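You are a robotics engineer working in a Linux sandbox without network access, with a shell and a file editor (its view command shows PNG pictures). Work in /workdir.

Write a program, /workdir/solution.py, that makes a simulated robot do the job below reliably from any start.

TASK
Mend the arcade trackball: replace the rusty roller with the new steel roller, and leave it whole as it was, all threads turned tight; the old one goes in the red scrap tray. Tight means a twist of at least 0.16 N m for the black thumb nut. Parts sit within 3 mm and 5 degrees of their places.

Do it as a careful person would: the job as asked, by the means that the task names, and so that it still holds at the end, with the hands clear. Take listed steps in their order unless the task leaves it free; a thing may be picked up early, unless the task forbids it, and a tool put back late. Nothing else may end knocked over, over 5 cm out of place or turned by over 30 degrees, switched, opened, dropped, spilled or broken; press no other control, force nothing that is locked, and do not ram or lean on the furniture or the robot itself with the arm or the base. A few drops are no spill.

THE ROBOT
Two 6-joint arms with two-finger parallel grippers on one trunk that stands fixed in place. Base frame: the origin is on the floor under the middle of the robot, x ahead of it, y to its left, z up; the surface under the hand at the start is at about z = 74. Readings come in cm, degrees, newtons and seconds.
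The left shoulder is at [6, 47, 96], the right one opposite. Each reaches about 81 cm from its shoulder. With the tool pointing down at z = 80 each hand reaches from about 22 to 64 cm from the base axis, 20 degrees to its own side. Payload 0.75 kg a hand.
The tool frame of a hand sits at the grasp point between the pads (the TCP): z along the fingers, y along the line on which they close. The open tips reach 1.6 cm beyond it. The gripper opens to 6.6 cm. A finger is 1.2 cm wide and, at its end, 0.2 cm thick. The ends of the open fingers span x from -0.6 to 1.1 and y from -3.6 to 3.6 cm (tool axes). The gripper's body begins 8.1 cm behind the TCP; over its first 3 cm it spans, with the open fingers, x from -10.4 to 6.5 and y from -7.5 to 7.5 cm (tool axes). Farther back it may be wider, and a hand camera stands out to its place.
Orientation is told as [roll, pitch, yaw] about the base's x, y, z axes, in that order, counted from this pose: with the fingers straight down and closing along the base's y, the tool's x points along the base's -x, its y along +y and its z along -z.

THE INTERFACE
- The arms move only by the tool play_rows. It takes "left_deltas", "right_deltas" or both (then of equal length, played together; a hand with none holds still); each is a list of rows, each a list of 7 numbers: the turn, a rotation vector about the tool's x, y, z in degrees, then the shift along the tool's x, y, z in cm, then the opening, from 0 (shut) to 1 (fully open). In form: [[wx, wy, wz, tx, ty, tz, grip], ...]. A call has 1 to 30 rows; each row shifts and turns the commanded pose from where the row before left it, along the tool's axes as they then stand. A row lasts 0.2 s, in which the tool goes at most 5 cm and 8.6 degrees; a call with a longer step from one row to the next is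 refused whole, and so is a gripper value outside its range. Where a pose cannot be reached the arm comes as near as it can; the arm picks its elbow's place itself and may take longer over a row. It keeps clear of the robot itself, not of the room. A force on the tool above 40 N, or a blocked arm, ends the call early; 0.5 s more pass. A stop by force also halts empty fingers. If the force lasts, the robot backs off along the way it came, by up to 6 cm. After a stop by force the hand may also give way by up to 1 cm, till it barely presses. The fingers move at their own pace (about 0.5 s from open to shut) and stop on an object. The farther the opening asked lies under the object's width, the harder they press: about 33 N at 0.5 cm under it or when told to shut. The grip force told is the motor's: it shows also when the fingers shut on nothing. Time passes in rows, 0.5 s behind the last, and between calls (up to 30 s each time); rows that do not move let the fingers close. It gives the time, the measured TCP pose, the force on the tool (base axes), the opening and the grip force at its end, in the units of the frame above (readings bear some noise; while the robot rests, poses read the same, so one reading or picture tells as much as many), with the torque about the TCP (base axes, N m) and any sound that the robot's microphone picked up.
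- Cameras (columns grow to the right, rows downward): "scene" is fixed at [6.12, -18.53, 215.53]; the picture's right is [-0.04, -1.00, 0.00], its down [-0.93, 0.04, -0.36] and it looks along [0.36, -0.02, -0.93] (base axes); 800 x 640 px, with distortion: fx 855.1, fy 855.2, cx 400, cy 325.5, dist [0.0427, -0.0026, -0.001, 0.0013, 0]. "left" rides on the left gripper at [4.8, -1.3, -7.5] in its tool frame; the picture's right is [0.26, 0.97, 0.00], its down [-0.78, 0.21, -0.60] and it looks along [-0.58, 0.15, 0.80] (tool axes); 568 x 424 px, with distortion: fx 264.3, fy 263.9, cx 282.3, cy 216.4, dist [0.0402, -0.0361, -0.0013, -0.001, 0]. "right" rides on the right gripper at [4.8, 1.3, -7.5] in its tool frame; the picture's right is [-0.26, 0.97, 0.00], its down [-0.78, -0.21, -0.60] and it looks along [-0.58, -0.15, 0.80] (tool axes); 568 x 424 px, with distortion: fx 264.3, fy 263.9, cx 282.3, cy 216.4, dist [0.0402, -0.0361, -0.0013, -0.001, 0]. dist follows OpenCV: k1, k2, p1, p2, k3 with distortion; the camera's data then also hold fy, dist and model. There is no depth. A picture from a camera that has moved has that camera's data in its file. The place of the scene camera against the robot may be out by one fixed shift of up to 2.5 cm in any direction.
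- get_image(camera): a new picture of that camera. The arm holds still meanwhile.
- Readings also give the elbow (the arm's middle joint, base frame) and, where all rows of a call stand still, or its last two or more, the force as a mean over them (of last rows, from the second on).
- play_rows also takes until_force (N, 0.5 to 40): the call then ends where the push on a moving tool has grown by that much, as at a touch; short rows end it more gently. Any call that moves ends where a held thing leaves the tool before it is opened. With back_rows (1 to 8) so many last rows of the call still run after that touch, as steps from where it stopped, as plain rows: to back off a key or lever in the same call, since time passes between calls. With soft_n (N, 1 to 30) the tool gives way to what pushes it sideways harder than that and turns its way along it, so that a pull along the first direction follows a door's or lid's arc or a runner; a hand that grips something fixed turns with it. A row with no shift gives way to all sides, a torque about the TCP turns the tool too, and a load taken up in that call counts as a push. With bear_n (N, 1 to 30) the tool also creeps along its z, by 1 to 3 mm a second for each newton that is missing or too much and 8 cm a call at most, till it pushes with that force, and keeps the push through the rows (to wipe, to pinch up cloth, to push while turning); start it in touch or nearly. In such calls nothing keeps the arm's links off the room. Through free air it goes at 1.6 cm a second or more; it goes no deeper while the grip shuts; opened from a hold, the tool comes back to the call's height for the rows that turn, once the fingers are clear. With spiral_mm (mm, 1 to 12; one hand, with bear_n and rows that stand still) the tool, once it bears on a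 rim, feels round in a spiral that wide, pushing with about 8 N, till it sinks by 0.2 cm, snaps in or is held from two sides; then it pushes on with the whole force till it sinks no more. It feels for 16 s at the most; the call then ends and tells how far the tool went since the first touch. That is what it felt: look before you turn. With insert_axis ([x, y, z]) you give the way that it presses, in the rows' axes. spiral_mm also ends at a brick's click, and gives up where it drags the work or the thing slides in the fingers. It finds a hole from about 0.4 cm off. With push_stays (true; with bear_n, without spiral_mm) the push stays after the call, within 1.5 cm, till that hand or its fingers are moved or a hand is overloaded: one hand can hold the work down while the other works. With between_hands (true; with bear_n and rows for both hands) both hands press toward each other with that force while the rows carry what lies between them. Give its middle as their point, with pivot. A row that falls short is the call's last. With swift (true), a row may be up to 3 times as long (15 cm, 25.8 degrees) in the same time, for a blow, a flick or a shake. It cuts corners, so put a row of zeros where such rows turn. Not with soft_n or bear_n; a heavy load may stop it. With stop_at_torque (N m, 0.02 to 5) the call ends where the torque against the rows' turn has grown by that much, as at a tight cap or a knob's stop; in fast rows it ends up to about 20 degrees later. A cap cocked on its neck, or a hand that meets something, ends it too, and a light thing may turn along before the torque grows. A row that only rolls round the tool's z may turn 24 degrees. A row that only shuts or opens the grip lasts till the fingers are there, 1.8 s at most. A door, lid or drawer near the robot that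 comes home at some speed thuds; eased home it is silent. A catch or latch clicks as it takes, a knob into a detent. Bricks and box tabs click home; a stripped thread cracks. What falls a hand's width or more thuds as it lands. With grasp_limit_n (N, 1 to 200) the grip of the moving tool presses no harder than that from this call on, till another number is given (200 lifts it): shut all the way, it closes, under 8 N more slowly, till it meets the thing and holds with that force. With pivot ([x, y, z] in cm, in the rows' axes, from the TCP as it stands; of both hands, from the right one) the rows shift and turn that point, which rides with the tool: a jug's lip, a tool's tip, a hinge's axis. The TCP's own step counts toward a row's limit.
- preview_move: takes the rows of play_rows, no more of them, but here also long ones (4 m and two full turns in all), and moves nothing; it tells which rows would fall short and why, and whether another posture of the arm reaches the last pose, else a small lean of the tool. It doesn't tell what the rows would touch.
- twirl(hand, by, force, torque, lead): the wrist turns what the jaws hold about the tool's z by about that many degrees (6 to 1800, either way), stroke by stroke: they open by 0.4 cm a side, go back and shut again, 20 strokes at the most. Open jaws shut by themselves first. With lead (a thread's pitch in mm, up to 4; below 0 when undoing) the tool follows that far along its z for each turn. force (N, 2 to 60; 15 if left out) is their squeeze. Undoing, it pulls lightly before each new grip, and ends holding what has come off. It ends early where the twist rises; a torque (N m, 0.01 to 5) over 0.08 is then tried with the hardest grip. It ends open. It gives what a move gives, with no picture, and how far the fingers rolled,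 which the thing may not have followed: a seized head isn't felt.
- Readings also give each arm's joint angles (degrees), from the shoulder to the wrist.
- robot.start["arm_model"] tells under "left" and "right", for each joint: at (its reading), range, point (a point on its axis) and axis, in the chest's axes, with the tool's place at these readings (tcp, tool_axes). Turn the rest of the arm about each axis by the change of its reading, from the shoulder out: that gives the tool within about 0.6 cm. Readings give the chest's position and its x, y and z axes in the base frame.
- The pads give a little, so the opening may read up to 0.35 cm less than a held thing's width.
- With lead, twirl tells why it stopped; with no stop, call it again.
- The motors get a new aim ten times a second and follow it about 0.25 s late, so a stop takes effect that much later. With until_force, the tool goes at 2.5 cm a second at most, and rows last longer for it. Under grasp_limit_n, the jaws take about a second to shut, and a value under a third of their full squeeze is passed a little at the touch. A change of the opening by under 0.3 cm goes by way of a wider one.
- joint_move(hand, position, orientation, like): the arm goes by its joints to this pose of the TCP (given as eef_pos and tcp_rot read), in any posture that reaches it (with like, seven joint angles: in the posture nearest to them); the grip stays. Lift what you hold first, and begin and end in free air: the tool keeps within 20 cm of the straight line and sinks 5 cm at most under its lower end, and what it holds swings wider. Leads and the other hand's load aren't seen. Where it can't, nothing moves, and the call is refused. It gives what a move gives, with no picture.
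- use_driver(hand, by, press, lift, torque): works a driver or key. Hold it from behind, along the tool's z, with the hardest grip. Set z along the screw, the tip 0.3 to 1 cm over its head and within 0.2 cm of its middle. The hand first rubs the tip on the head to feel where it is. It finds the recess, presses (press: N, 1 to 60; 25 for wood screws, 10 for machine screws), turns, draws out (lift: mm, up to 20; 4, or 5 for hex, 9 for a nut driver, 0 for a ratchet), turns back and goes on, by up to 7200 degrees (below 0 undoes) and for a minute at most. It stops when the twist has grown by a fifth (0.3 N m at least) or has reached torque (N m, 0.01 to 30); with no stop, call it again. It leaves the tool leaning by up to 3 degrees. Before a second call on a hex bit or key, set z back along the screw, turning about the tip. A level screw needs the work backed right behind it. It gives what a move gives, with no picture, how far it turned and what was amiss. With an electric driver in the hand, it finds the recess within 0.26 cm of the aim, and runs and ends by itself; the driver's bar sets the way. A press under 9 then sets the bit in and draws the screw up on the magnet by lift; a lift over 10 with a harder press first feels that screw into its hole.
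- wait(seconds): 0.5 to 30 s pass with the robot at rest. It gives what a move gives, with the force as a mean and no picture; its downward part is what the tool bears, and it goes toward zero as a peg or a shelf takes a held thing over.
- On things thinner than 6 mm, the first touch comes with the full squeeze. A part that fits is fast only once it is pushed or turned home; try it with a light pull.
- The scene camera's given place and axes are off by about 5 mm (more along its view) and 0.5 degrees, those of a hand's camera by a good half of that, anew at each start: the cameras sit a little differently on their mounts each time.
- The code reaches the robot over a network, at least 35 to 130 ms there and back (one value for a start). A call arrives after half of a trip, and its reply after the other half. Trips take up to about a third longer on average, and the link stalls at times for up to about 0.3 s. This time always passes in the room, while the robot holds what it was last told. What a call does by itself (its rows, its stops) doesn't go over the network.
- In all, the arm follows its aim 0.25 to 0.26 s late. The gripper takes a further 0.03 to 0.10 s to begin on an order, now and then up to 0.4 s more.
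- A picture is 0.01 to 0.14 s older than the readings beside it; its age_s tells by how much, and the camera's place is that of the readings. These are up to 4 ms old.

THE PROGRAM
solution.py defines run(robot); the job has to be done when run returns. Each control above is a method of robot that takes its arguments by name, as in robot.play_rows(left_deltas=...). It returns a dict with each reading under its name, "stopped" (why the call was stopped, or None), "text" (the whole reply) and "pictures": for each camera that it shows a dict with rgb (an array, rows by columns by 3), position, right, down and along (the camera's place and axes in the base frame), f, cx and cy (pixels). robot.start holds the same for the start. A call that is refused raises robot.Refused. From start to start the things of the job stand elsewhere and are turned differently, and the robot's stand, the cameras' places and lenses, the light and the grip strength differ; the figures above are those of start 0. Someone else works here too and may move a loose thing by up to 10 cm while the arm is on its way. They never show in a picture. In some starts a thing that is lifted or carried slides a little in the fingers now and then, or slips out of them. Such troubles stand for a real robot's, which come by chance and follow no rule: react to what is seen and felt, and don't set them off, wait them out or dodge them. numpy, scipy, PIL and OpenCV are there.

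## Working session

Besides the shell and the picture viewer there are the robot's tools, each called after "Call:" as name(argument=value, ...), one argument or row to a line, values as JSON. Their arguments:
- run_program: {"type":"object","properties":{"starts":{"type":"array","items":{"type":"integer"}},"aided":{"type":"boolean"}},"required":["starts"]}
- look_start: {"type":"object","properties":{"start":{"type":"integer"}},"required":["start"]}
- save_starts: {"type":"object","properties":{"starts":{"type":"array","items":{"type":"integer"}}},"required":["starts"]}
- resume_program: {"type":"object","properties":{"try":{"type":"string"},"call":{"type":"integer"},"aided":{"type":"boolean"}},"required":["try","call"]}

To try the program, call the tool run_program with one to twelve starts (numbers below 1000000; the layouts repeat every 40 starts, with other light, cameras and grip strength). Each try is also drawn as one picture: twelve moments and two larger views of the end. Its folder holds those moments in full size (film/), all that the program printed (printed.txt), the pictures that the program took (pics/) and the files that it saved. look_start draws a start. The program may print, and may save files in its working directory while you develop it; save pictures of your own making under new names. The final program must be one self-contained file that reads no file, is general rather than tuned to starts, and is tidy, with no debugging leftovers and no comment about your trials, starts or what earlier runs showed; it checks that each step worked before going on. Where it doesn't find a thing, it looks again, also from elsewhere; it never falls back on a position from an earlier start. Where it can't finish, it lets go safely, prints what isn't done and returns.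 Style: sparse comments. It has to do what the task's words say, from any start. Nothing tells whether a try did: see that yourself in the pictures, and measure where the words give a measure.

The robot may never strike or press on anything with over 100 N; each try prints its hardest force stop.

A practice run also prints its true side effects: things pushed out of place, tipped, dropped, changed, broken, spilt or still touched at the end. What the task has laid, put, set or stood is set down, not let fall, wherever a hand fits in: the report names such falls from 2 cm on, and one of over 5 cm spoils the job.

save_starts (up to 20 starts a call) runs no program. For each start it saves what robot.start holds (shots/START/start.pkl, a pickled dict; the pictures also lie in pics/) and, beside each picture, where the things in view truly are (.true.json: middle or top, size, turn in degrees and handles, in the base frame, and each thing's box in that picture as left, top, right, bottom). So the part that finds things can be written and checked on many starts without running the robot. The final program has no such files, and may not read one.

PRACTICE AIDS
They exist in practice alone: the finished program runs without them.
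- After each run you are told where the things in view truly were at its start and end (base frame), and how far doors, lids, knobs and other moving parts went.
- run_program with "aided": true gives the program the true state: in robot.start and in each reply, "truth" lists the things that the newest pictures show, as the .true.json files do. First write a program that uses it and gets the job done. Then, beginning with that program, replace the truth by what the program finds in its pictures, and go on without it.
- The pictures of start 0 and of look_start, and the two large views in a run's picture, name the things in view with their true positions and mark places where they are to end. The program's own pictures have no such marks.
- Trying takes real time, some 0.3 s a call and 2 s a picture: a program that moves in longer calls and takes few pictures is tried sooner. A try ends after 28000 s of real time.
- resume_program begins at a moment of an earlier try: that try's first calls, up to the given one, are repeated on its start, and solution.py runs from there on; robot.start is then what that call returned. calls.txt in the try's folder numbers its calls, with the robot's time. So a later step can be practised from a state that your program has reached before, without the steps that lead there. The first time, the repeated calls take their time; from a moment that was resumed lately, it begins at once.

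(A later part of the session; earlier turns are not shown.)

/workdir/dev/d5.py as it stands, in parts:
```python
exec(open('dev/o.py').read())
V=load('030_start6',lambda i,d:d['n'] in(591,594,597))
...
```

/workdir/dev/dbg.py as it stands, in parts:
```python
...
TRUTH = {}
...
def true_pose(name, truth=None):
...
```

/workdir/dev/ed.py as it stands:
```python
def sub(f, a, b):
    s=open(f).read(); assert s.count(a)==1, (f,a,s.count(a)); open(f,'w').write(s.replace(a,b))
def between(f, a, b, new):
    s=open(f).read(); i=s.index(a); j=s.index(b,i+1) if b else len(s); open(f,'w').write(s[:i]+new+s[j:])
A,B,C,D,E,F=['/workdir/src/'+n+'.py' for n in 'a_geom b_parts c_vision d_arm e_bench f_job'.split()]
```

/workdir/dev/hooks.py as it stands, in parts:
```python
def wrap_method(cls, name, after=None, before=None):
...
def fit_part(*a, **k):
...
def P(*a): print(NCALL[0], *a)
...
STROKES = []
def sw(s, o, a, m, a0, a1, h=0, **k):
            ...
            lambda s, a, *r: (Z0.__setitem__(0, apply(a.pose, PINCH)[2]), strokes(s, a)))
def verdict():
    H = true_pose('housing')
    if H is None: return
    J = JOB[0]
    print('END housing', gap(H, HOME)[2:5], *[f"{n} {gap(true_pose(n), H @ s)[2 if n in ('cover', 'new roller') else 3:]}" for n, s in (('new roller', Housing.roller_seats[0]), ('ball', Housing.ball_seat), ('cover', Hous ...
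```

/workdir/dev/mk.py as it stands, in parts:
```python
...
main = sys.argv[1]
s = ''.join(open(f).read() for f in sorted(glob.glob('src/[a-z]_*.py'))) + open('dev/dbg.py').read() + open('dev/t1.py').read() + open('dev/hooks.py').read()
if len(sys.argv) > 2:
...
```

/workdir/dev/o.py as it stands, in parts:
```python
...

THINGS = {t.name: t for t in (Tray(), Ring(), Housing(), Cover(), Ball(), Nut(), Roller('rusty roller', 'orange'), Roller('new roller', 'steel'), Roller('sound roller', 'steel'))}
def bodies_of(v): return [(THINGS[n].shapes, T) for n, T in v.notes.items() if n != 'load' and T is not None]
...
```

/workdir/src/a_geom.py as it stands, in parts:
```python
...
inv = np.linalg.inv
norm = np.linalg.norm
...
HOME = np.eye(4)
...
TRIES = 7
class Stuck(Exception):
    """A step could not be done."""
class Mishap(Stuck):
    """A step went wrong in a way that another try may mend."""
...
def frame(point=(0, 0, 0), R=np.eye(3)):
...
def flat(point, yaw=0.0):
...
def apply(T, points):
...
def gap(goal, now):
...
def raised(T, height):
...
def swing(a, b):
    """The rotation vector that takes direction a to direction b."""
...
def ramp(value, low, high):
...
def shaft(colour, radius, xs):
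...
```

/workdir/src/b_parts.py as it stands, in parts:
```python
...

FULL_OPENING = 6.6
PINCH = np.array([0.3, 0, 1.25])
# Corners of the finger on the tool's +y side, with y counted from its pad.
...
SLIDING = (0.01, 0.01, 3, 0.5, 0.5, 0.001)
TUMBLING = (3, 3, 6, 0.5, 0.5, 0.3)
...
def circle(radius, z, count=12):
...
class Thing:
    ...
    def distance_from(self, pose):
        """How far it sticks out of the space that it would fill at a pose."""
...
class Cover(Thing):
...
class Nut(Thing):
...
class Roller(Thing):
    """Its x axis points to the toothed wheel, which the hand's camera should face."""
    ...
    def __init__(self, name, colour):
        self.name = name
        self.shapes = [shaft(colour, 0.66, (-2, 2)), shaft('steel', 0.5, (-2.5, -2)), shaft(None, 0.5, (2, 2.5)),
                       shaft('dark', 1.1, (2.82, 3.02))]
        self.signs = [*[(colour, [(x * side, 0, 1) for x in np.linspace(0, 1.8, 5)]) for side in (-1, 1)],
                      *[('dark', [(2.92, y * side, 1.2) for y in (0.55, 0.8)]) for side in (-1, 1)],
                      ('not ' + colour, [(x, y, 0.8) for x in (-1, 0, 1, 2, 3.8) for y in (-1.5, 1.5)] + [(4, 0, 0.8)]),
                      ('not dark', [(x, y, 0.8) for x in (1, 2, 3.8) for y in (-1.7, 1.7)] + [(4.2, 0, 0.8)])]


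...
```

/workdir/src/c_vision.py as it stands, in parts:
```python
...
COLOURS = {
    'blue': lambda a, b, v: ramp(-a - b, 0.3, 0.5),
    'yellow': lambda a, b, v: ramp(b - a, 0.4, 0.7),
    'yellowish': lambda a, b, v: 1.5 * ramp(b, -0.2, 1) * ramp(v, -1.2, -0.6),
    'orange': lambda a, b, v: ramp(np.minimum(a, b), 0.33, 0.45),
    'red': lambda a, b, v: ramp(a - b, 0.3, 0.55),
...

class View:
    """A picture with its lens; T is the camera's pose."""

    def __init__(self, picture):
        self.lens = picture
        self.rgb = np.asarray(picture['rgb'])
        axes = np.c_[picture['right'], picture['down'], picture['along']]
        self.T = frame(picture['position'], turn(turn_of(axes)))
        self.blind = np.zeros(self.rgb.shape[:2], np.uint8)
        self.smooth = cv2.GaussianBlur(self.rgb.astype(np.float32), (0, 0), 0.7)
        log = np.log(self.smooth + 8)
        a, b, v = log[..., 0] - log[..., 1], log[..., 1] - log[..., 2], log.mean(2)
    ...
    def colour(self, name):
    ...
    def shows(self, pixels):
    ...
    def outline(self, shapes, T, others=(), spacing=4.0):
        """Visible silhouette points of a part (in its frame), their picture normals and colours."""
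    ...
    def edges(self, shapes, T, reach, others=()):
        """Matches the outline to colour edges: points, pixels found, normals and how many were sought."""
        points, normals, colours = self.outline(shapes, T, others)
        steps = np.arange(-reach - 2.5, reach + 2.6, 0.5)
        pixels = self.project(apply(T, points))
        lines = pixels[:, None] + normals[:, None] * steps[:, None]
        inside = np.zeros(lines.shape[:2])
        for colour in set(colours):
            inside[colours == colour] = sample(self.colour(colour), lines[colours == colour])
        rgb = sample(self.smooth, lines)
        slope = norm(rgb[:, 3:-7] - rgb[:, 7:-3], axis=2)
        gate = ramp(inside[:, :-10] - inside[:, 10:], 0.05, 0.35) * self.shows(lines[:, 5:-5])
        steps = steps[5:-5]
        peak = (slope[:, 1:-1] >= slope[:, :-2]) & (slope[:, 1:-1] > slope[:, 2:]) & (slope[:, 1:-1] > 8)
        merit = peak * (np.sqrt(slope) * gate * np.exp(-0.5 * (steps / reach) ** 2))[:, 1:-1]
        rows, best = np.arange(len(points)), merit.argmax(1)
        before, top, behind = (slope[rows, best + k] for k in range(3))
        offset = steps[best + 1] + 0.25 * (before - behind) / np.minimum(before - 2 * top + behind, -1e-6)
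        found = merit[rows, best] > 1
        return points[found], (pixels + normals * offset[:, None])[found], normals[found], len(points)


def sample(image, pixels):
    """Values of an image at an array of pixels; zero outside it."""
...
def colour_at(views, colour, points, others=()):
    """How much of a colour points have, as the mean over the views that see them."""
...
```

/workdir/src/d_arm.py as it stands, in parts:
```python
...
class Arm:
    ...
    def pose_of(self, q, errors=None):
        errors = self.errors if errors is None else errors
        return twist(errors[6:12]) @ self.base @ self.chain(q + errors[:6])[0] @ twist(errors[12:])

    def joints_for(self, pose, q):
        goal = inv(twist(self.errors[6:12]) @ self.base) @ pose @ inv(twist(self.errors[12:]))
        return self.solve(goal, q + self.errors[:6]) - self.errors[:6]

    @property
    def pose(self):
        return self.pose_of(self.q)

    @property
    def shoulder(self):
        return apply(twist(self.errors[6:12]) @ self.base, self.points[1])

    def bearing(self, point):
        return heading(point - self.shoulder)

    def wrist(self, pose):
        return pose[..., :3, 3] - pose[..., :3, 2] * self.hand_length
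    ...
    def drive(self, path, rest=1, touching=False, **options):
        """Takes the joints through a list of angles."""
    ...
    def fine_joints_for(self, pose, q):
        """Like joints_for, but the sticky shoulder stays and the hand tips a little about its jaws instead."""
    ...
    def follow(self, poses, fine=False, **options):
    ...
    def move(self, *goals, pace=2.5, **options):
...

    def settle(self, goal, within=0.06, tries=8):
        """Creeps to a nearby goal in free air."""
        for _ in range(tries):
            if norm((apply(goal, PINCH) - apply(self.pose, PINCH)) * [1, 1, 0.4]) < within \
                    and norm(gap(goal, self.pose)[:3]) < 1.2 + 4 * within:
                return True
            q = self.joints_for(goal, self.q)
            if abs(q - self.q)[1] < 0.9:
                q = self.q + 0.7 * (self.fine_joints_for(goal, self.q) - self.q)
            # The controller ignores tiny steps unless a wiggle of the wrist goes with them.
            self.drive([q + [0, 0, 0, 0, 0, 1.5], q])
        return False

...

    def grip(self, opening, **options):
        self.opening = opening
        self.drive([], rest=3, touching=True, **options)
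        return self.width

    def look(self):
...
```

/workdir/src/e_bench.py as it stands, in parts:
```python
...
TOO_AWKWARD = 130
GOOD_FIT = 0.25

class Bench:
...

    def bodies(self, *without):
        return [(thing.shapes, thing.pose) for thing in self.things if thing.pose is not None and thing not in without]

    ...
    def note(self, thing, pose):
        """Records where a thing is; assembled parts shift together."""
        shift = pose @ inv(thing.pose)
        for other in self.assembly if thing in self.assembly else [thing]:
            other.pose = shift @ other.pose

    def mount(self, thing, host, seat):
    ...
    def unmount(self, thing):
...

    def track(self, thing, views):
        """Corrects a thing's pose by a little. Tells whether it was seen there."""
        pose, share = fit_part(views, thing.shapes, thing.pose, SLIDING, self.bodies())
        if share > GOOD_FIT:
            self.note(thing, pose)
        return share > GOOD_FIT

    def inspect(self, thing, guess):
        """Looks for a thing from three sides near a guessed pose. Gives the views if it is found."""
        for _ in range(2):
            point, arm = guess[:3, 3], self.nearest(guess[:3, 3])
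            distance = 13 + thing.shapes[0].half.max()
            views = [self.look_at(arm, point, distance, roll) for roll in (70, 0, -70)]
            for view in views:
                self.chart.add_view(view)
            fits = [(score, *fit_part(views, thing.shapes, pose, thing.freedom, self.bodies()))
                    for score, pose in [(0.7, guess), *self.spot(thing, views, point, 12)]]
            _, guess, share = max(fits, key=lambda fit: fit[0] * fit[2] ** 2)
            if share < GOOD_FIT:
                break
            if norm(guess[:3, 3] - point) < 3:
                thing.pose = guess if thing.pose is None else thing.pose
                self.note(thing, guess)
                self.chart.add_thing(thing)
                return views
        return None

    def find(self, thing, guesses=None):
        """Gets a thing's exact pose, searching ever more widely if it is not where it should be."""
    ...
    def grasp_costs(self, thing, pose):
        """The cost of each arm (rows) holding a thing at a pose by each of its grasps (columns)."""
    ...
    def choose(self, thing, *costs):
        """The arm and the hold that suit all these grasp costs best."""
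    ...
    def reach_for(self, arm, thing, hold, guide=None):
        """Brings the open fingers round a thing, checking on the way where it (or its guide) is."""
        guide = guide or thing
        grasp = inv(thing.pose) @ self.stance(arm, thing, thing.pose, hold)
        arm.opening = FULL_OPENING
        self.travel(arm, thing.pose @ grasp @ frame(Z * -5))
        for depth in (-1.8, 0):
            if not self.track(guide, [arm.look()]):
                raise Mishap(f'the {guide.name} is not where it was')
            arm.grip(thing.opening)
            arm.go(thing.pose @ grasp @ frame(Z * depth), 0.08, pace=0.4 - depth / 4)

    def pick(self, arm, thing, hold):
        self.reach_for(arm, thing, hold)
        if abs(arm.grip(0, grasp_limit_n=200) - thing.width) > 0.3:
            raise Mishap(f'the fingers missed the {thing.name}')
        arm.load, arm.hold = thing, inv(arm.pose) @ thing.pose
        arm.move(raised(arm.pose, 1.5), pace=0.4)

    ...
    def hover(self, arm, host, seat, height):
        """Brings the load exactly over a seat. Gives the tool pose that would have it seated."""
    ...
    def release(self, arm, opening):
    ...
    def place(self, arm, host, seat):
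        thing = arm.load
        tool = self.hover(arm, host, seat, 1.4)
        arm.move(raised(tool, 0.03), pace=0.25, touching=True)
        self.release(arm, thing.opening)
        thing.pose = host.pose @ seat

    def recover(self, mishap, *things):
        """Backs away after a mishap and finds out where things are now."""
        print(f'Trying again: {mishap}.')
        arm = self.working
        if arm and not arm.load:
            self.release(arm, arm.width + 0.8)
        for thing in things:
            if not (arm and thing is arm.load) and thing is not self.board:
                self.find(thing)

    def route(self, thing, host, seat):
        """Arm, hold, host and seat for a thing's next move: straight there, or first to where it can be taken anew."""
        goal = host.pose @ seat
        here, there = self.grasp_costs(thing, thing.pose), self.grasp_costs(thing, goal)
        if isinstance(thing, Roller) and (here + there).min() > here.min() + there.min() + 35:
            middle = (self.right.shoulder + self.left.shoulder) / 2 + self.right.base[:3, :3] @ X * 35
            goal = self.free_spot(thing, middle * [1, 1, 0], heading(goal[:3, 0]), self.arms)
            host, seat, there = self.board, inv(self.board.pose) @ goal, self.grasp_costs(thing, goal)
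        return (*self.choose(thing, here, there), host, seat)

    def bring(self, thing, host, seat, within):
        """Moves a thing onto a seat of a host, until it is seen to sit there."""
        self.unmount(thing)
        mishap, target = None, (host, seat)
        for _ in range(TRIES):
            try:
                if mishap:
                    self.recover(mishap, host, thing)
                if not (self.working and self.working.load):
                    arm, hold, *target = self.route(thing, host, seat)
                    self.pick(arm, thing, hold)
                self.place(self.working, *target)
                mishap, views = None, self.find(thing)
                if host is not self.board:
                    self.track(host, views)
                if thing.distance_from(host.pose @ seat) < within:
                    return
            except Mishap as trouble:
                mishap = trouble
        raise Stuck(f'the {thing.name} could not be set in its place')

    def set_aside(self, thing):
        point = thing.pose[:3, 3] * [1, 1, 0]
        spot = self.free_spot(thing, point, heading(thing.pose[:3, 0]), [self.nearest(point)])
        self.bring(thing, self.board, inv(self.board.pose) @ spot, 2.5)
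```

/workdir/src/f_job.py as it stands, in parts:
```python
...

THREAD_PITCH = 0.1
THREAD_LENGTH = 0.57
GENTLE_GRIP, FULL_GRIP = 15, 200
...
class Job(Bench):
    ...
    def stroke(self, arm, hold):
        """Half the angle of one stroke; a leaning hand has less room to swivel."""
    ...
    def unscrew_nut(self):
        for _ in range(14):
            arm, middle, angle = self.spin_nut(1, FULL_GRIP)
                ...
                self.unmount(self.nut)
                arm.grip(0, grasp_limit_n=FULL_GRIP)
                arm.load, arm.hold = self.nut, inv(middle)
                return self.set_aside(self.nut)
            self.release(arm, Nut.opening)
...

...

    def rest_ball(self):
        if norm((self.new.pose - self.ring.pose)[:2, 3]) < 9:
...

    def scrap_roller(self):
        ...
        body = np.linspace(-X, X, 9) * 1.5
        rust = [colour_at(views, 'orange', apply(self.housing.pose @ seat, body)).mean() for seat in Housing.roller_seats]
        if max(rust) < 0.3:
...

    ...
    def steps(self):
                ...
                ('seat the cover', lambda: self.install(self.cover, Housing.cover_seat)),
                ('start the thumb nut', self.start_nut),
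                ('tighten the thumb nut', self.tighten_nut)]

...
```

```bash
cd /workdir && python3 - <<'E'
exec(open('dev/ed.py').read())
sub(C,"""        gate = ramp(inside[:, :-10] - inside[:, 10:], 0.05, 0.35) * self.shows(lines[:, 5:-5])
""","""        shiny = np.isin(colours, SHINY)[:, None] * (1 - sample(self.colour('ground'), lines[:, :-10]))
        gate = ramp(np.maximum(inside[:, :-10] - inside[:, 10:], 0.2 * shiny), 0.05, 0.35) * self.shows(lines[:, 5:-5])
""")
sub(C,"""}


class View""","""}
COLOURS['rust'] = COLOURS['orange']
# Metal mirrors what is around it, so any edge may be its outline.
SHINY = ['steel', 'rust']


class View""")
sub(B,"shaft('dark', 1.1,","shaft('dark', 1.13,")
sub(E,"Roller('rusty roller', 'orange')","Roller('rusty roller', 'rust')")
sub('dev/o.py',"Roller('rusty roller', 'orange')","Roller('rusty roller', 'rust')")
sub(E,"GOOD_FIT = 0.25","GOOD_FIT = 0.42")
between(D,"    def settle(","    def grip(",'''    def settle(self, goal, within=0.06, tries=8, fine=False):
        """Creeps to a nearby goal in free air."""
        for _ in range(tries):
            if norm((apply(goal, PINCH) - apply(self.pose, PINCH)) * [1, 1, 0.5]) < within \\
                    and (fine or norm(gap(goal, self.pose)[:3]) < 1.2 + 4 * within):
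                break
            q = self.joints_for(goal, self.q)
            if fine or abs(q - self.q)[1] < 0.9:
                q = self.q + 0.7 * (self.fine_joints_for(goal, self.q) - self.q)
            # The controller ignores tiny steps unless a wiggle of the wrist goes with them.
            self.drive([q + [0, 0, 0, 0, 0, 1.5], q])

    def go(self, goal, within, pace, tries=8):
        self.move(goal, pace=pace)
        self.settle(goal, within, tries)

''')
sub(E,"""        for other in self.assembly if thing in self.assembly else [thing]:
""","""        for other in self.assembly if thing in self.assembly and thing.deck is not None else [thing]:
""")
sub(E,"""        pose, share = fit_part(views, thing.shapes, thing.pose, SLIDING, self.bodies())
        if share > GOOD_FIT:
            self.note(thing, pose)
        return share > GOOD_FIT
""","""        pose, share = self.fit(thing, views, thing.pose, SLIDING)
        if share > GOOD_FIT:
            self.note(thing, pose)
        return share > GOOD_FIT
""")
sub(E,"""    def track(self""","""    def fit(self, thing, views, guess, freedom):
        fits = [fit_part(views, thing.shapes, guess, freedom, self.bodies(), reaches)
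                for reaches in ((14, 8, 5, 3, 2), (4, 3, 2))]
        return max(fits, key=lambda fit: fit[1])

    def track(self""")
sub(E,"""            fits = [(score, *fit_part(views, thing.shapes, pose, thing.freedom, self.bodies()))
""","""            fits = [(score, *self.fit(thing, views, pose, SLIDING if thing in self.assembly else thing.freedom))
""")
sub(E,"""        arm.move(raised(tool, 0.03), pace=0.25, touching=True)
""","""        arm.go(raised(tool, 0.08), 0.11, pace=0.25, tries=3)
""")
between(E,"    def recover(","    def route(",'''    def persist(self, attempt, *things):
        """Repeats an attempt until it succeeds; after a mishap it backs away and finds the things anew."""
        upset = False
        for _ in range(TRIES):
            try:
                if upset and self.working and not self.held:
                    self.release(self.working, self.working.width + 0.8)
                for thing in things * upset:
                    if thing not in (self.held, self.board):
                        self.find(thing)
                upset = False
                if attempt():
                    return
            except Mishap as mishap:
                print(f'Trying again, because {mishap}.')
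                upset = True
        raise Stuck(f'{TRIES} tries with the {things[-1].name} failed')

''')
between(E,"    def bring(","    def set_aside(",'''    def bring(self, thing, host, seat, within):
        """Moves a thing onto a seat of a host, until it is seen to sit there."""
        def attempt():
            target = host, seat
            if not self.held:
                arm, hold, *target = self.route(thing, host, seat)
                self.pick(arm, thing, hold)
            self.place(self.working, *target)
            views = self.find(thing)
            if target[0] is not self.board:
                self.track(host, views)
            return thing.distance_from(host.pose @ seat) < within

        self.unmount(thing)
        self.persist(attempt, host, thing)

''')
sub(E,"""    def bodies(self""","""    @property
    def held(self):
        return self.working and self.working.load

    def bodies(self""")
between(F,"THREAD_PITCH = ","    def rest_ball",'''THREAD_PITCH, THREAD_TURNS = 0.1, 5.7
GENTLE_GRIP = 15
TIGHT = 0.3


class Swivel:
    """A hand that swings to and fro about the nut's axis; `middle` is its pose at angle zero in the nut's frame."""

    def __init__(self, arm, nut, middle):
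        self.arm, self.nut, self.middle, self.angle = arm, nut, middle, 0
        lean = norm(swing(-Z, middle[:3, 2]))
        self.limit = np.interp(lean, (0, 4, 10, 20), (70, 50, 38, 27))

    @property
    def torque(self):
        return self.arm.reply[self.arm.side + '_wrist_torque'][2]

    def pose(self, angle, height=0.0):
        return self.nut.pose @ flat(Z * height, angle) @ self.middle

    def to(self, angle, height=0.0, touching=True):
        angles = np.linspace(self.angle, angle, int(abs(angle - self.angle) / 7) + 2)[1:]
        self.arm.follow([self.pose(between, height) for between in angles], fine=True, touching=touching)
        self.angle = angle

    def regrip(self, angle, force):
        self.arm.grip(Nut.opening)
        self.to(angle, touching=False)
        self.arm.settle(self.pose(angle), 0.1, tries=4, fine=True)
        if abs(self.arm.grip(0, grasp_limit_n=force) - Nut.width) > 0.3:
            raise Mishap('the fingers missed the thumb nut')
        self.arm.hold = inv(self.arm.pose) @ self.nut.pose


class Job(Bench):
    """Takes the trackball apart, swaps the roller and puts it together again."""
    turns = 0.0
    empty_seat = None

    def on_stud(self, turns):
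        return raised(self.cover.pose @ Cover.nut_seat, np.clip(turns, 0, THREAD_TURNS) * THREAD_PITCH)

    def nut_is_on(self):
        if self.nut.distance_from(self.on_stud(self.turns)) > 0.5:
            self.unmount(self.nut)
        return self.nut in self.assembly

    def nut_hold(self, *poses):
        poses = raised(self.on_stud(0), 1), *poses
        return self.choose(self.nut, *[self.grasp_costs(self.nut, pose) for pose in poses])

    def reach_nut(self):
        self.nut.pose = self.on_stud(self.turns)
        arm, hold = self.nut_hold()
        return Swivel(arm, self.nut, self.reach_for(arm, self.nut, hold, self.cover))

    def strokes(self, way):
        """Turns the nut about once round, up (1) or down (-1) its thread, pausing after each stroke."""
        hand = self.reach_nut()
        for _ in range(int(np.ceil(170 / hand.limit))):
            hand.regrip(-way * hand.limit, FULL_GRIP if way > 0 and self.turns < 0.2 else GENTLE_GRIP)
            self.turns += way * hand.limit / 180
            self.nut.pose = self.on_stud(self.turns)
            hand.to(way * hand.limit)
            yield hand
        self.release(hand.arm, Nut.opening)

    def comes_free(self, arm):
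        """Pulls lightly on the held nut and watches whether the cover stays behind."""
        def over_cover():
            return apply(inv(self.fit(self.cover, [arm.look()], self.cover.pose, TUMBLING)[0]) @ arm.pose, PINCH)[2]

        arm.grip(0, grasp_limit_n=FULL_GRIP)
        before, start, joints = over_cover(), arm.pose, arm.goal
        for lift in np.arange(0.3, 1.8, 0.15):
            arm.follow([raised(start, lift)], fine=True, touching=True)
            if (arm.pose - start)[2, 3] > 0.4:
                break
        if over_cover() - before > 0.25:
            self.unmount(self.nut)
            arm.load = self.nut
        else:
            arm.drive([joints], touching=True)
        return arm.load is self.nut

    def loosen_nut(self):
        while self.nut_is_on():
            if self.turns > 2 * THREAD_TURNS:
                raise Stuck('the thumb nut does not come off')
            for hand in self.strokes(1):
                if self.turns > THREAD_TURNS and self.comes_free(hand.arm):
                    break
        return True

    def start_nut(self, offset):
        """Presses the nut on the stud and turns it. Tells whether the thread has taken."""
        if not self.held:
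            arm, hold = self.nut_hold(self.nut.pose)
            self.pick(arm, self.nut, hold)
        arm = self.working
        tool = self.hover(arm, self.cover, frame(offset + Z * THREAD_TURNS * THREAD_PITCH) @ Cover.nut_seat, 1)
        loose = Nut()
        loose.pose = tool @ arm.hold
        hand = Swivel(arm, loose, inv(arm.hold))
        hand.angle = min(hand.limit, 45)
        arm.go(hand.pose(hand.angle, 0.4), 0.04, pace=0.4)
        for height in (0.1, -0.2, -0.5):
            hand.to(hand.angle, height)
        hand.to(-hand.angle, -0.5)
        arm.load = None
        if self.comes_free(arm):
            return False
        self.release(arm, Nut.opening)
        self.turns = THREAD_TURNS - 0.2
        self.mount(self.nut, self.cover, inv(self.cover.pose) @ self.on_stud(self.turns))
        return True

    def tighten_nut(self):
        """Runs the nut down with a grip that slips before it is tight, then tightens it in small steps."""
        while self.turns > 0.3:
            for hand in self.strokes(-1):
                if hand.torque > TIGHT / 2 and self.turns < 1:
                    self.turns = 0
        firm = 0
        for _ in range(25):
            hand = self.reach_nut()
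            hand.regrip(min(hand.limit, 30), FULL_GRIP)
            while hand.torque < TIGHT and hand.angle > -hand.limit:
                hand.to(hand.angle - 4)
            firm = firm + 1 if hand.torque >= TIGHT else 0
            self.release(hand.arm, Nut.opening)
            if firm == 2:
                return True
        raise Stuck('the thumb nut does not come tight')

    def unscrew_nut(self):
        self.persist(self.loosen_nut, self.cover, self.nut)
        self.set_aside(self.nut)

    def screw_nut(self):
        offsets = itertools.cycle([np.zeros(3)] * 2 + circle(0.15, 0, 4) + circle(0.25, 0, 6))
        self.persist(lambda: (self.nut_is_on() or any(self.start_nut(next(offsets)) for _ in range(3)))
                     and self.tighten_nut(), self.cover, self.nut)

''')
sub(F,"""                ('start the thumb nut', self.start_nut),
                ('tighten the thumb nut', self.tighten_nut)]""","""                ('screw the thumb nut tight', self.screw_nut)]""")
sub(F,"colour_at(views, 'orange'","colour_at(views, 'rust'")
sub(E,"grasp_limit_n=200","grasp_limit_n=FULL_GRIP")
sub(B,"FULL_OPENING = 6.6\n","FULL_OPENING, FULL_GRIP = 6.6, 200\n")
sub(E,"""0.08, pace=0.4 - depth / 4)
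""","""0.08, pace=0.4 - depth / 4)
        return grasp
""")
H='dev/hooks.py'
between(H,"def sw(","def verdict",'''def sw(s, o, *a, **k):
    if k.get('touching', True): STROKES.append('%d' % round(100 * s.torque) + ('(%.2f %.2f %.2f F%.0f)' % (*((s.arm.pose @ s.arm.hold) - s.nut.pose)[:3, 3], s.arm.reply[s.arm.side + '_contact_force'][2]) if len(a) > 1 else ''))
wrap_method(Swivel, 'to', sw)
def nut_truth():
    N, C = true_pose('thumb nut'), true_pose('cover')
    return '' if N is None else f"nut{apply(inv(C @ Cover.nut_seat), N[:3, 3])} y{TRUTH['black thumb nut']['yaw']:.0f} t{TRUTH['black thumb nut']['tilt']} cover{gap(C, HOME)[2:5]}"
def strokes(s, a, *r):
    if STROKES: P('  twist', *STROKES, 'turns %.2f' % s.turns, 'Fz', a.reply[a.side + '_contact_force'][2], nut_truth()); STROKES.clear()
wrap_method(Job, 'release', None, strokes)
FITS = []
wrap_method(Bench, 'fit', lambda s, o, t, v, *a: FITS.append((apply(inv(o[0]) @ v[0].hand, PINCH)[2], o[1], v[0].hand[2, 3], s.working.reply[s.working.side + '_contact_force'][2])))
wrap_method(Job, 'comes_free', lambda s, o, a: P('  pull', o, 'gap %.2f->%.2f share %.2f %.2f z %.2f->%.2f F %.0f->%.0f' % tuple(np.transpose(FITS[-2:]).ravel()), nut_truth()), strokes)
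''')
E
python3 dev/mk.py m20 && python3 -c "import solution" && echo ok
```

```text
ok
```

Call:
run_program(
  starts=[5,6,0,37],
  aided=true,
)

```text
start 5: the simulator could not run this start; take another

start 6: the program did not end by itself; ended at 863 s after 524 calls; force stops 0; side effects: none; picture: runs/031_start6/film.png
truly, at the start (base frame, cm): new steel roller middle [40.8, -26.0, 75.7], turned 95.0 degrees; steel roller middle [47.8, -11.5, 77.1], turned 0.0 degrees; large yellow ball middle [46.0, -14.0, 79.6], turned -90.0 degrees; cream trackball cover middle [46.8, -14.0, 80.7], turned -90.0 degrees; black thumb nut middle [51.6, -14.0, 82.0], turned -90.0 degrees; red scrap tray top [47.5, 17.0, 75.2], turned -90.0 degrees; red scrap tray middle [47.5, 17.0, 76.0], turned -90.0 degrees; arcade trackball housing middle [46.9, -14.0, 78.3], turned -90.0 degrees; blue work board middle [53.5, -14.0, 75.4], turned -90.0 degrees; red trackball ball middle [42.3, 37.6, 76.4], turned 0.0 degrees; small white dish middle [42.3, 37.6, 75.0], turned 0.0 degrees
truly, at the end (base frame, cm): new steel roller middle [43.5, -15.9, 77.1], turned -91.0 degrees; steel roller middle [48.0, -11.7, 77.1], turned -1.0 degrees; large yellow ball middle [55.0, -32.5, 77.9], turned -112.0 degrees; cream trackball cover middle [56.1, -43.9, 76.9], turned -91.0 degrees; black thumb nut middle [56.9, -23.0, 75.5], turned 130.0 degrees; rusty roller middle [47.7, 16.4, 76.1], turned -91.0 degrees; red scrap tray top [47.5, 17.0, 75.2], turned -90.0 degrees; arcade trackball housing middle [47.0, -14.2, 78.3], turned -91.0 degrees; blue work board middle [53.5, -14.0, 75.4], turned -90.0 degrees; red trackball ball middle [42.3,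 37.6, 76.4], turned 0.0 degrees; small white dish middle [42.3, 37.6, 75.0], turned 0.0 degrees; red scrap tray middle [47.5, 17.0, 76.0], turned -90.0 degrees; keypad leaflet middle [83.9, -9.0, 87.3], turned -90.0 degrees
ake out the ball
379   inspect housing 0.81 0.81 0.81 0.81 0.06 0.07 0.07 0.06 (array([ 0.1 , -0.14,  0.  ]), 'err[-0.05  0.05  0.  ] y-0 t0/0')
379   choose rusty roller right ['9', '6'] ['1', '6']
382     track rusty roller 0.58 0.53 err[0.03 0.02 0.  ] y-0 t-0/7
389     track rusty roller 0.45 0.50 err[-0.02  0.02  0.  ] y0 t-0/7
395   picked rusty roller w1.27 F[-0.4, 0.3, -3.4] tz-0.01 lean 5 roll 51
398     hold rusty roller 0.67 [ 0.07  0.12  0.53  0.03  0.04 -0.16] err[-0.06  0.05  0.17] y0 t5/7
408     hold rusty roller 0.63 [ 0.01  1.01  0.21  0.02  0.02 -0.06] err[-0.02 -0.05  0.29] y-0 t6/9
421   release rusty roller w1.27 F[8.1, 10.7, 11.1] tz-0.07 [-3.88 14.09  1.13]
433   inspect rusty roller 0.76 0.74 0.73 0.75 0.40 0.34 (array([-4.12, 14.09,  0.83]), 'err[-0.03 -0.01 -0.04] y-0 t5/9')
433   choose rusty roller left ['7', '3'] ['5', '3']
437     track rusty roller 0.78 0.78 err[-0.03 -0.03 -0.04] y0 t5/9
448     track rusty roller 0.58 0.62 err[-0.05 -0.05 -0.04] y-0 t5/9
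456   picked rusty roller w1.27 F[2.9, -4.1, -3.6] tz0.05 lean 0 roll 141
459     hold rusty roller 0.64 [-0.03  0.34 -0.08  0.03 -0.02 -0.15] err[-0.1   0.03  0.06] y-0 t6/9
459     track scrap tray 0.67 0.69 err[-0.06 -0.13 -0.  ] y1 t0/0
466     hold rusty roller 0.65 [ 0.    0.1   0.03  0.01  0.01 -0.06] err[-0.05  0.03  0.13] y-0 t4/9
466     track scrap tray 0.47 0.55 err[-0.   -0.15 -0.  ] y0 t0/0
473   release rusty roller w1.27 F[0.3, 0.3, 3.9] tz0.04 [ 1.61 30.74  1.44]
484   inspect rusty roller 0.65 0.65 0.65 0.69 (array([ 1.55, 30.81,  1.12]), 'err[-0.16  0.11 -0.15] y1 t5/9')
484     track scrap tray 0.74 0.57 err[-0.06  0.08 -0.  ] y0 t0/0
Done: put the rusty roller in the scrap tray
494   inspect housing 0.82 0.82 0.82 0.82 0.40 0.12 0.76 0.20 (array([ 0.09, -0.13, -0.  ]), 'err[-0.06  0.06 -0.  ] y-0 t0/0')
494   choose new roller right ['9', '1'] ['4', '1']
497     track new roller 0.80 0.78 err[-0.05 -0.06  0.  ] y0 t6/5
502     track new roller 0.63 0.58 err[-0.1  -0.04  0.  ] y0 t6/5
508   picked new roller w1.26 F[-1.2, -0.7, -4.2] tz-0.05 lean 6 roll -113
512     hold new roller 0.70 [ 0.01 -0.56  0.22  0.04  0.01 -0.11] err[0.06 0.06 0.13] y-1 t-1/2
512     track housing 0.83 0.82 err[-0.06  0.05  0.  ] y-0 t0/0
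516     hold new roller 0.63 [ 0.01  0.08 -0.09  0.01  0.02 -0.01] err[-0.01  0.02  0.11] y-0 t0/2
516     track housing 0.82 0.82 err[-0.09  0.08  0.  ] y-0 t0/0
519   release new roller w1.26 F[-0.9, -1.2, 2.9] tz-0.09 [-2.49 -1.61  2.46]

start 0: the simulator could not run this start; take another

start 37: the simulator could not run this start; take another
```

```bash
cd /workdir && ls -la runs/031* | head -40; free -m; cat /sys/fs/cgroup/memory.max /sys/fs/cgroup/memory.events 2>/dev/null; df -h /workdir | tail -1; tail -3 runs/031_start6/calls.txt; grep -v 'track cover' runs/031_start6/printed.txt | cut -c1-200 | sed -n 6,34p
```

```text
runs/031_start0:
total 144
drwxr-xr-x  4 agent agent  4096 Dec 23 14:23 .
drwxr-xr-x 49 agent agent  4096 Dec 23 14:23 ..
drwxr-xr-x  2 agent agent 36864 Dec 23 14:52 .link
drwxr-xr-x  2 agent agent 12288 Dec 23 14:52 pics
-rw-r--r--  1 agent agent  7617 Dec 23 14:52 printed.txt
-rw-r--r--  1 agent agent 75737 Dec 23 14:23 solution.py

runs/031_start37:
total 144
drwxr-xr-x  4 agent agent  4096 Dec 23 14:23 .
drwxr-xr-x 49 agent agent  4096 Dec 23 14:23 ..
drwxr-xr-x  2 agent agent 36864 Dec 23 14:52 .link
drwxr-xr-x  2 agent agent 12288 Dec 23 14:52 pics
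-rw-r--r--  1 agent agent  8077 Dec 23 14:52 printed.txt
-rw-r--r--  1 agent agent 75737 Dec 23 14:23 solution.py

runs/031_start5:
total 144
drwxr-xr-x  4 agent agent  4096 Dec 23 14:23 .
drwxr-xr-x 49 agent agent  4096 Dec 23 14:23 ..
drwxr-xr-x  2 agent agent 36864 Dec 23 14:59 .link
drwxr-xr-x  2 agent agent 12288 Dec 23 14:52 pics
-rw-r--r--  1 agent agent  6826 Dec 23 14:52 printed.txt
-rw-r--r--  1 agent agent 75737 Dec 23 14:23 solution.py

runs/031_start6:
total 1384
drwxr-xr-x  4 agent agent    4096 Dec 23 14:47 .
drwxr-xr-x 49 agent agent    4096 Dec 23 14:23 ..
-rw-r--r--  1 agent agent   11362 Jan  1  1970 calls.txt
drwxr-xr-x  2 agent agent    4096 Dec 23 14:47 film
-rw-r--r--  1 agent agent 1290535 Jan  1  1970 film.png
drwxr-xr-x  2 agent agent   12288 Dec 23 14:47 pics
-rw-r--r--  1 agent agent    5886 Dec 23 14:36 printed.txt
-rw-r--r--  1 agent agent   75737 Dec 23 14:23 solution.py
               total        used        free      shared  buff/cache   available
Mem:            3987         317        3743          13          99        3669
Swap:              0           0           0
/dev/vda        252G  2.6G   79G   4% /
522 862.2 s play_rows
523 863.3 s play_rows
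524 863.3 s get_image
Done: find the parts
117   twist -3 -4 -5 turns 1.17 Fz 3.7 nut[-0.05  0.    0.09] y-39 t0 cover[ 0.    0.05 -0.1 ]
150   twist -4 -4 -4 turns 2.33 Fz 1.4 nut[ 0.05 -0.02  0.19] y26 t0 cover[-1.    0.05 -0.09]
186   twist -3 -5 -1 turns 3.50 Fz 5.5 nut[ 0.05 -0.02  0.29] y87 t0 cover[-1.    0.05 -0.09]
218   twist -4 -4 -3 turns 4.67 Fz 4.4 nut[-0.05 -0.02  0.49] y138 t0 cover[-1.    0.15 -0.19]
248   twist -8 -7 -1 turns 5.83 Fz 6.9 nut[ 0.05 -0.02  0.49] y-154 t0 cover[-1.    0.15 -0.19]
257   pull True gap 1.37->2.18 share 0.68 0.85 z 9.08->9.96 F 4->-0 nut[0.05 0.08 1.39] y-154 t1 cover[-1.    0.15 -0.19]
260     hold thumb nut 0.97 [ 0.02  2.93  0.01 -0.32 -0.04  0.35] err[ 0.26  0.03 -0.38] t3/1
265     hold thumb nut 0.90 [ 0.03  3.22  0.   -0.02 -0.01  0.02] err[ 0.28  0.02 -0.41] t3/3
269   release thumb nut w2.43 F[2.4, 0.5, 1.4] tz0.03 [11.08 -8.94  0.75]
280   inspect thumb nut 0.70 0.73 0.72 0.37 0.05 0.07 0.48 0.16 (array([10.92, -9.  ,  0.69]), 'err[ 0.02 -0.   -0.01] t4/0')
Done: take off the thumb nut
280   choose cover right ['1', '0'] ['1', '0']
294   picked cover w0.91 F[-0.1, 0.2, -4.0] tz-0.03 lean 0 roll -36
298     hold cover 0.88 [-0.2   0.26 -0.13  0.01 -0.04 -0.04] err[-0.06  0.03  0.  ] y-0 t1/1
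309     hold cover 0.86 [ 0.01 -0.07 -0.02  0.   -0.    0.  ] err[-0.13 -0.07  0.04] y-0 t1/1
320   release cover w0.91 F[0.0, 0.7, 3.2] tz-0.01 [  9.09 -29.94   2.74]
331   inspect cover 0.91 0.91 0.91 0.92 0.88 0.88 (array([  9.16, -29.95,   2.7 ]), 'err[-0.09 -0.07 -0.01] y-0 t0/0')
Done: take off the cover
331   choose ball right ['0', '0'] ['0', '0']
334     track ball 0.99 1.00 err[-0.04 -0.01 -0.  ] t0/0
341     track ball 0.95 0.95 err[-0.06 -0.01 -0.  ] t0/0
346   picked ball w5.58 F[0.1, -0.1, -5.0] tz-0.02 lean 0 roll 2
349     hold ball 0.97 [-0.01 -0.5   0.02  0.01 -0.01 -0.01] err[-0.1  -0.01 -0.04] t1/1
354     hold ball 0.96 [-0.01 -0.6   0.01 -0.   -0.   -0.01] err[-0.08 -0.05 -0.02] t0/1
359   release ball w5.58 F[0.4, 0.6, -0.6] tz-0.04 [  8.92 -18.58   3.25]
370   inspect ball 1.00 1.00 1.00 1.00 0.04 0.03 0.02 0.03 (array([  8.96, -18.53,   3.04]), 'err[-0.04 -0.03 -0.06] t1/3')
370     track ball rest 0.00 0.00 err[-0.1  -0.11 -0.  ] t0/
Done: take out the ball
```

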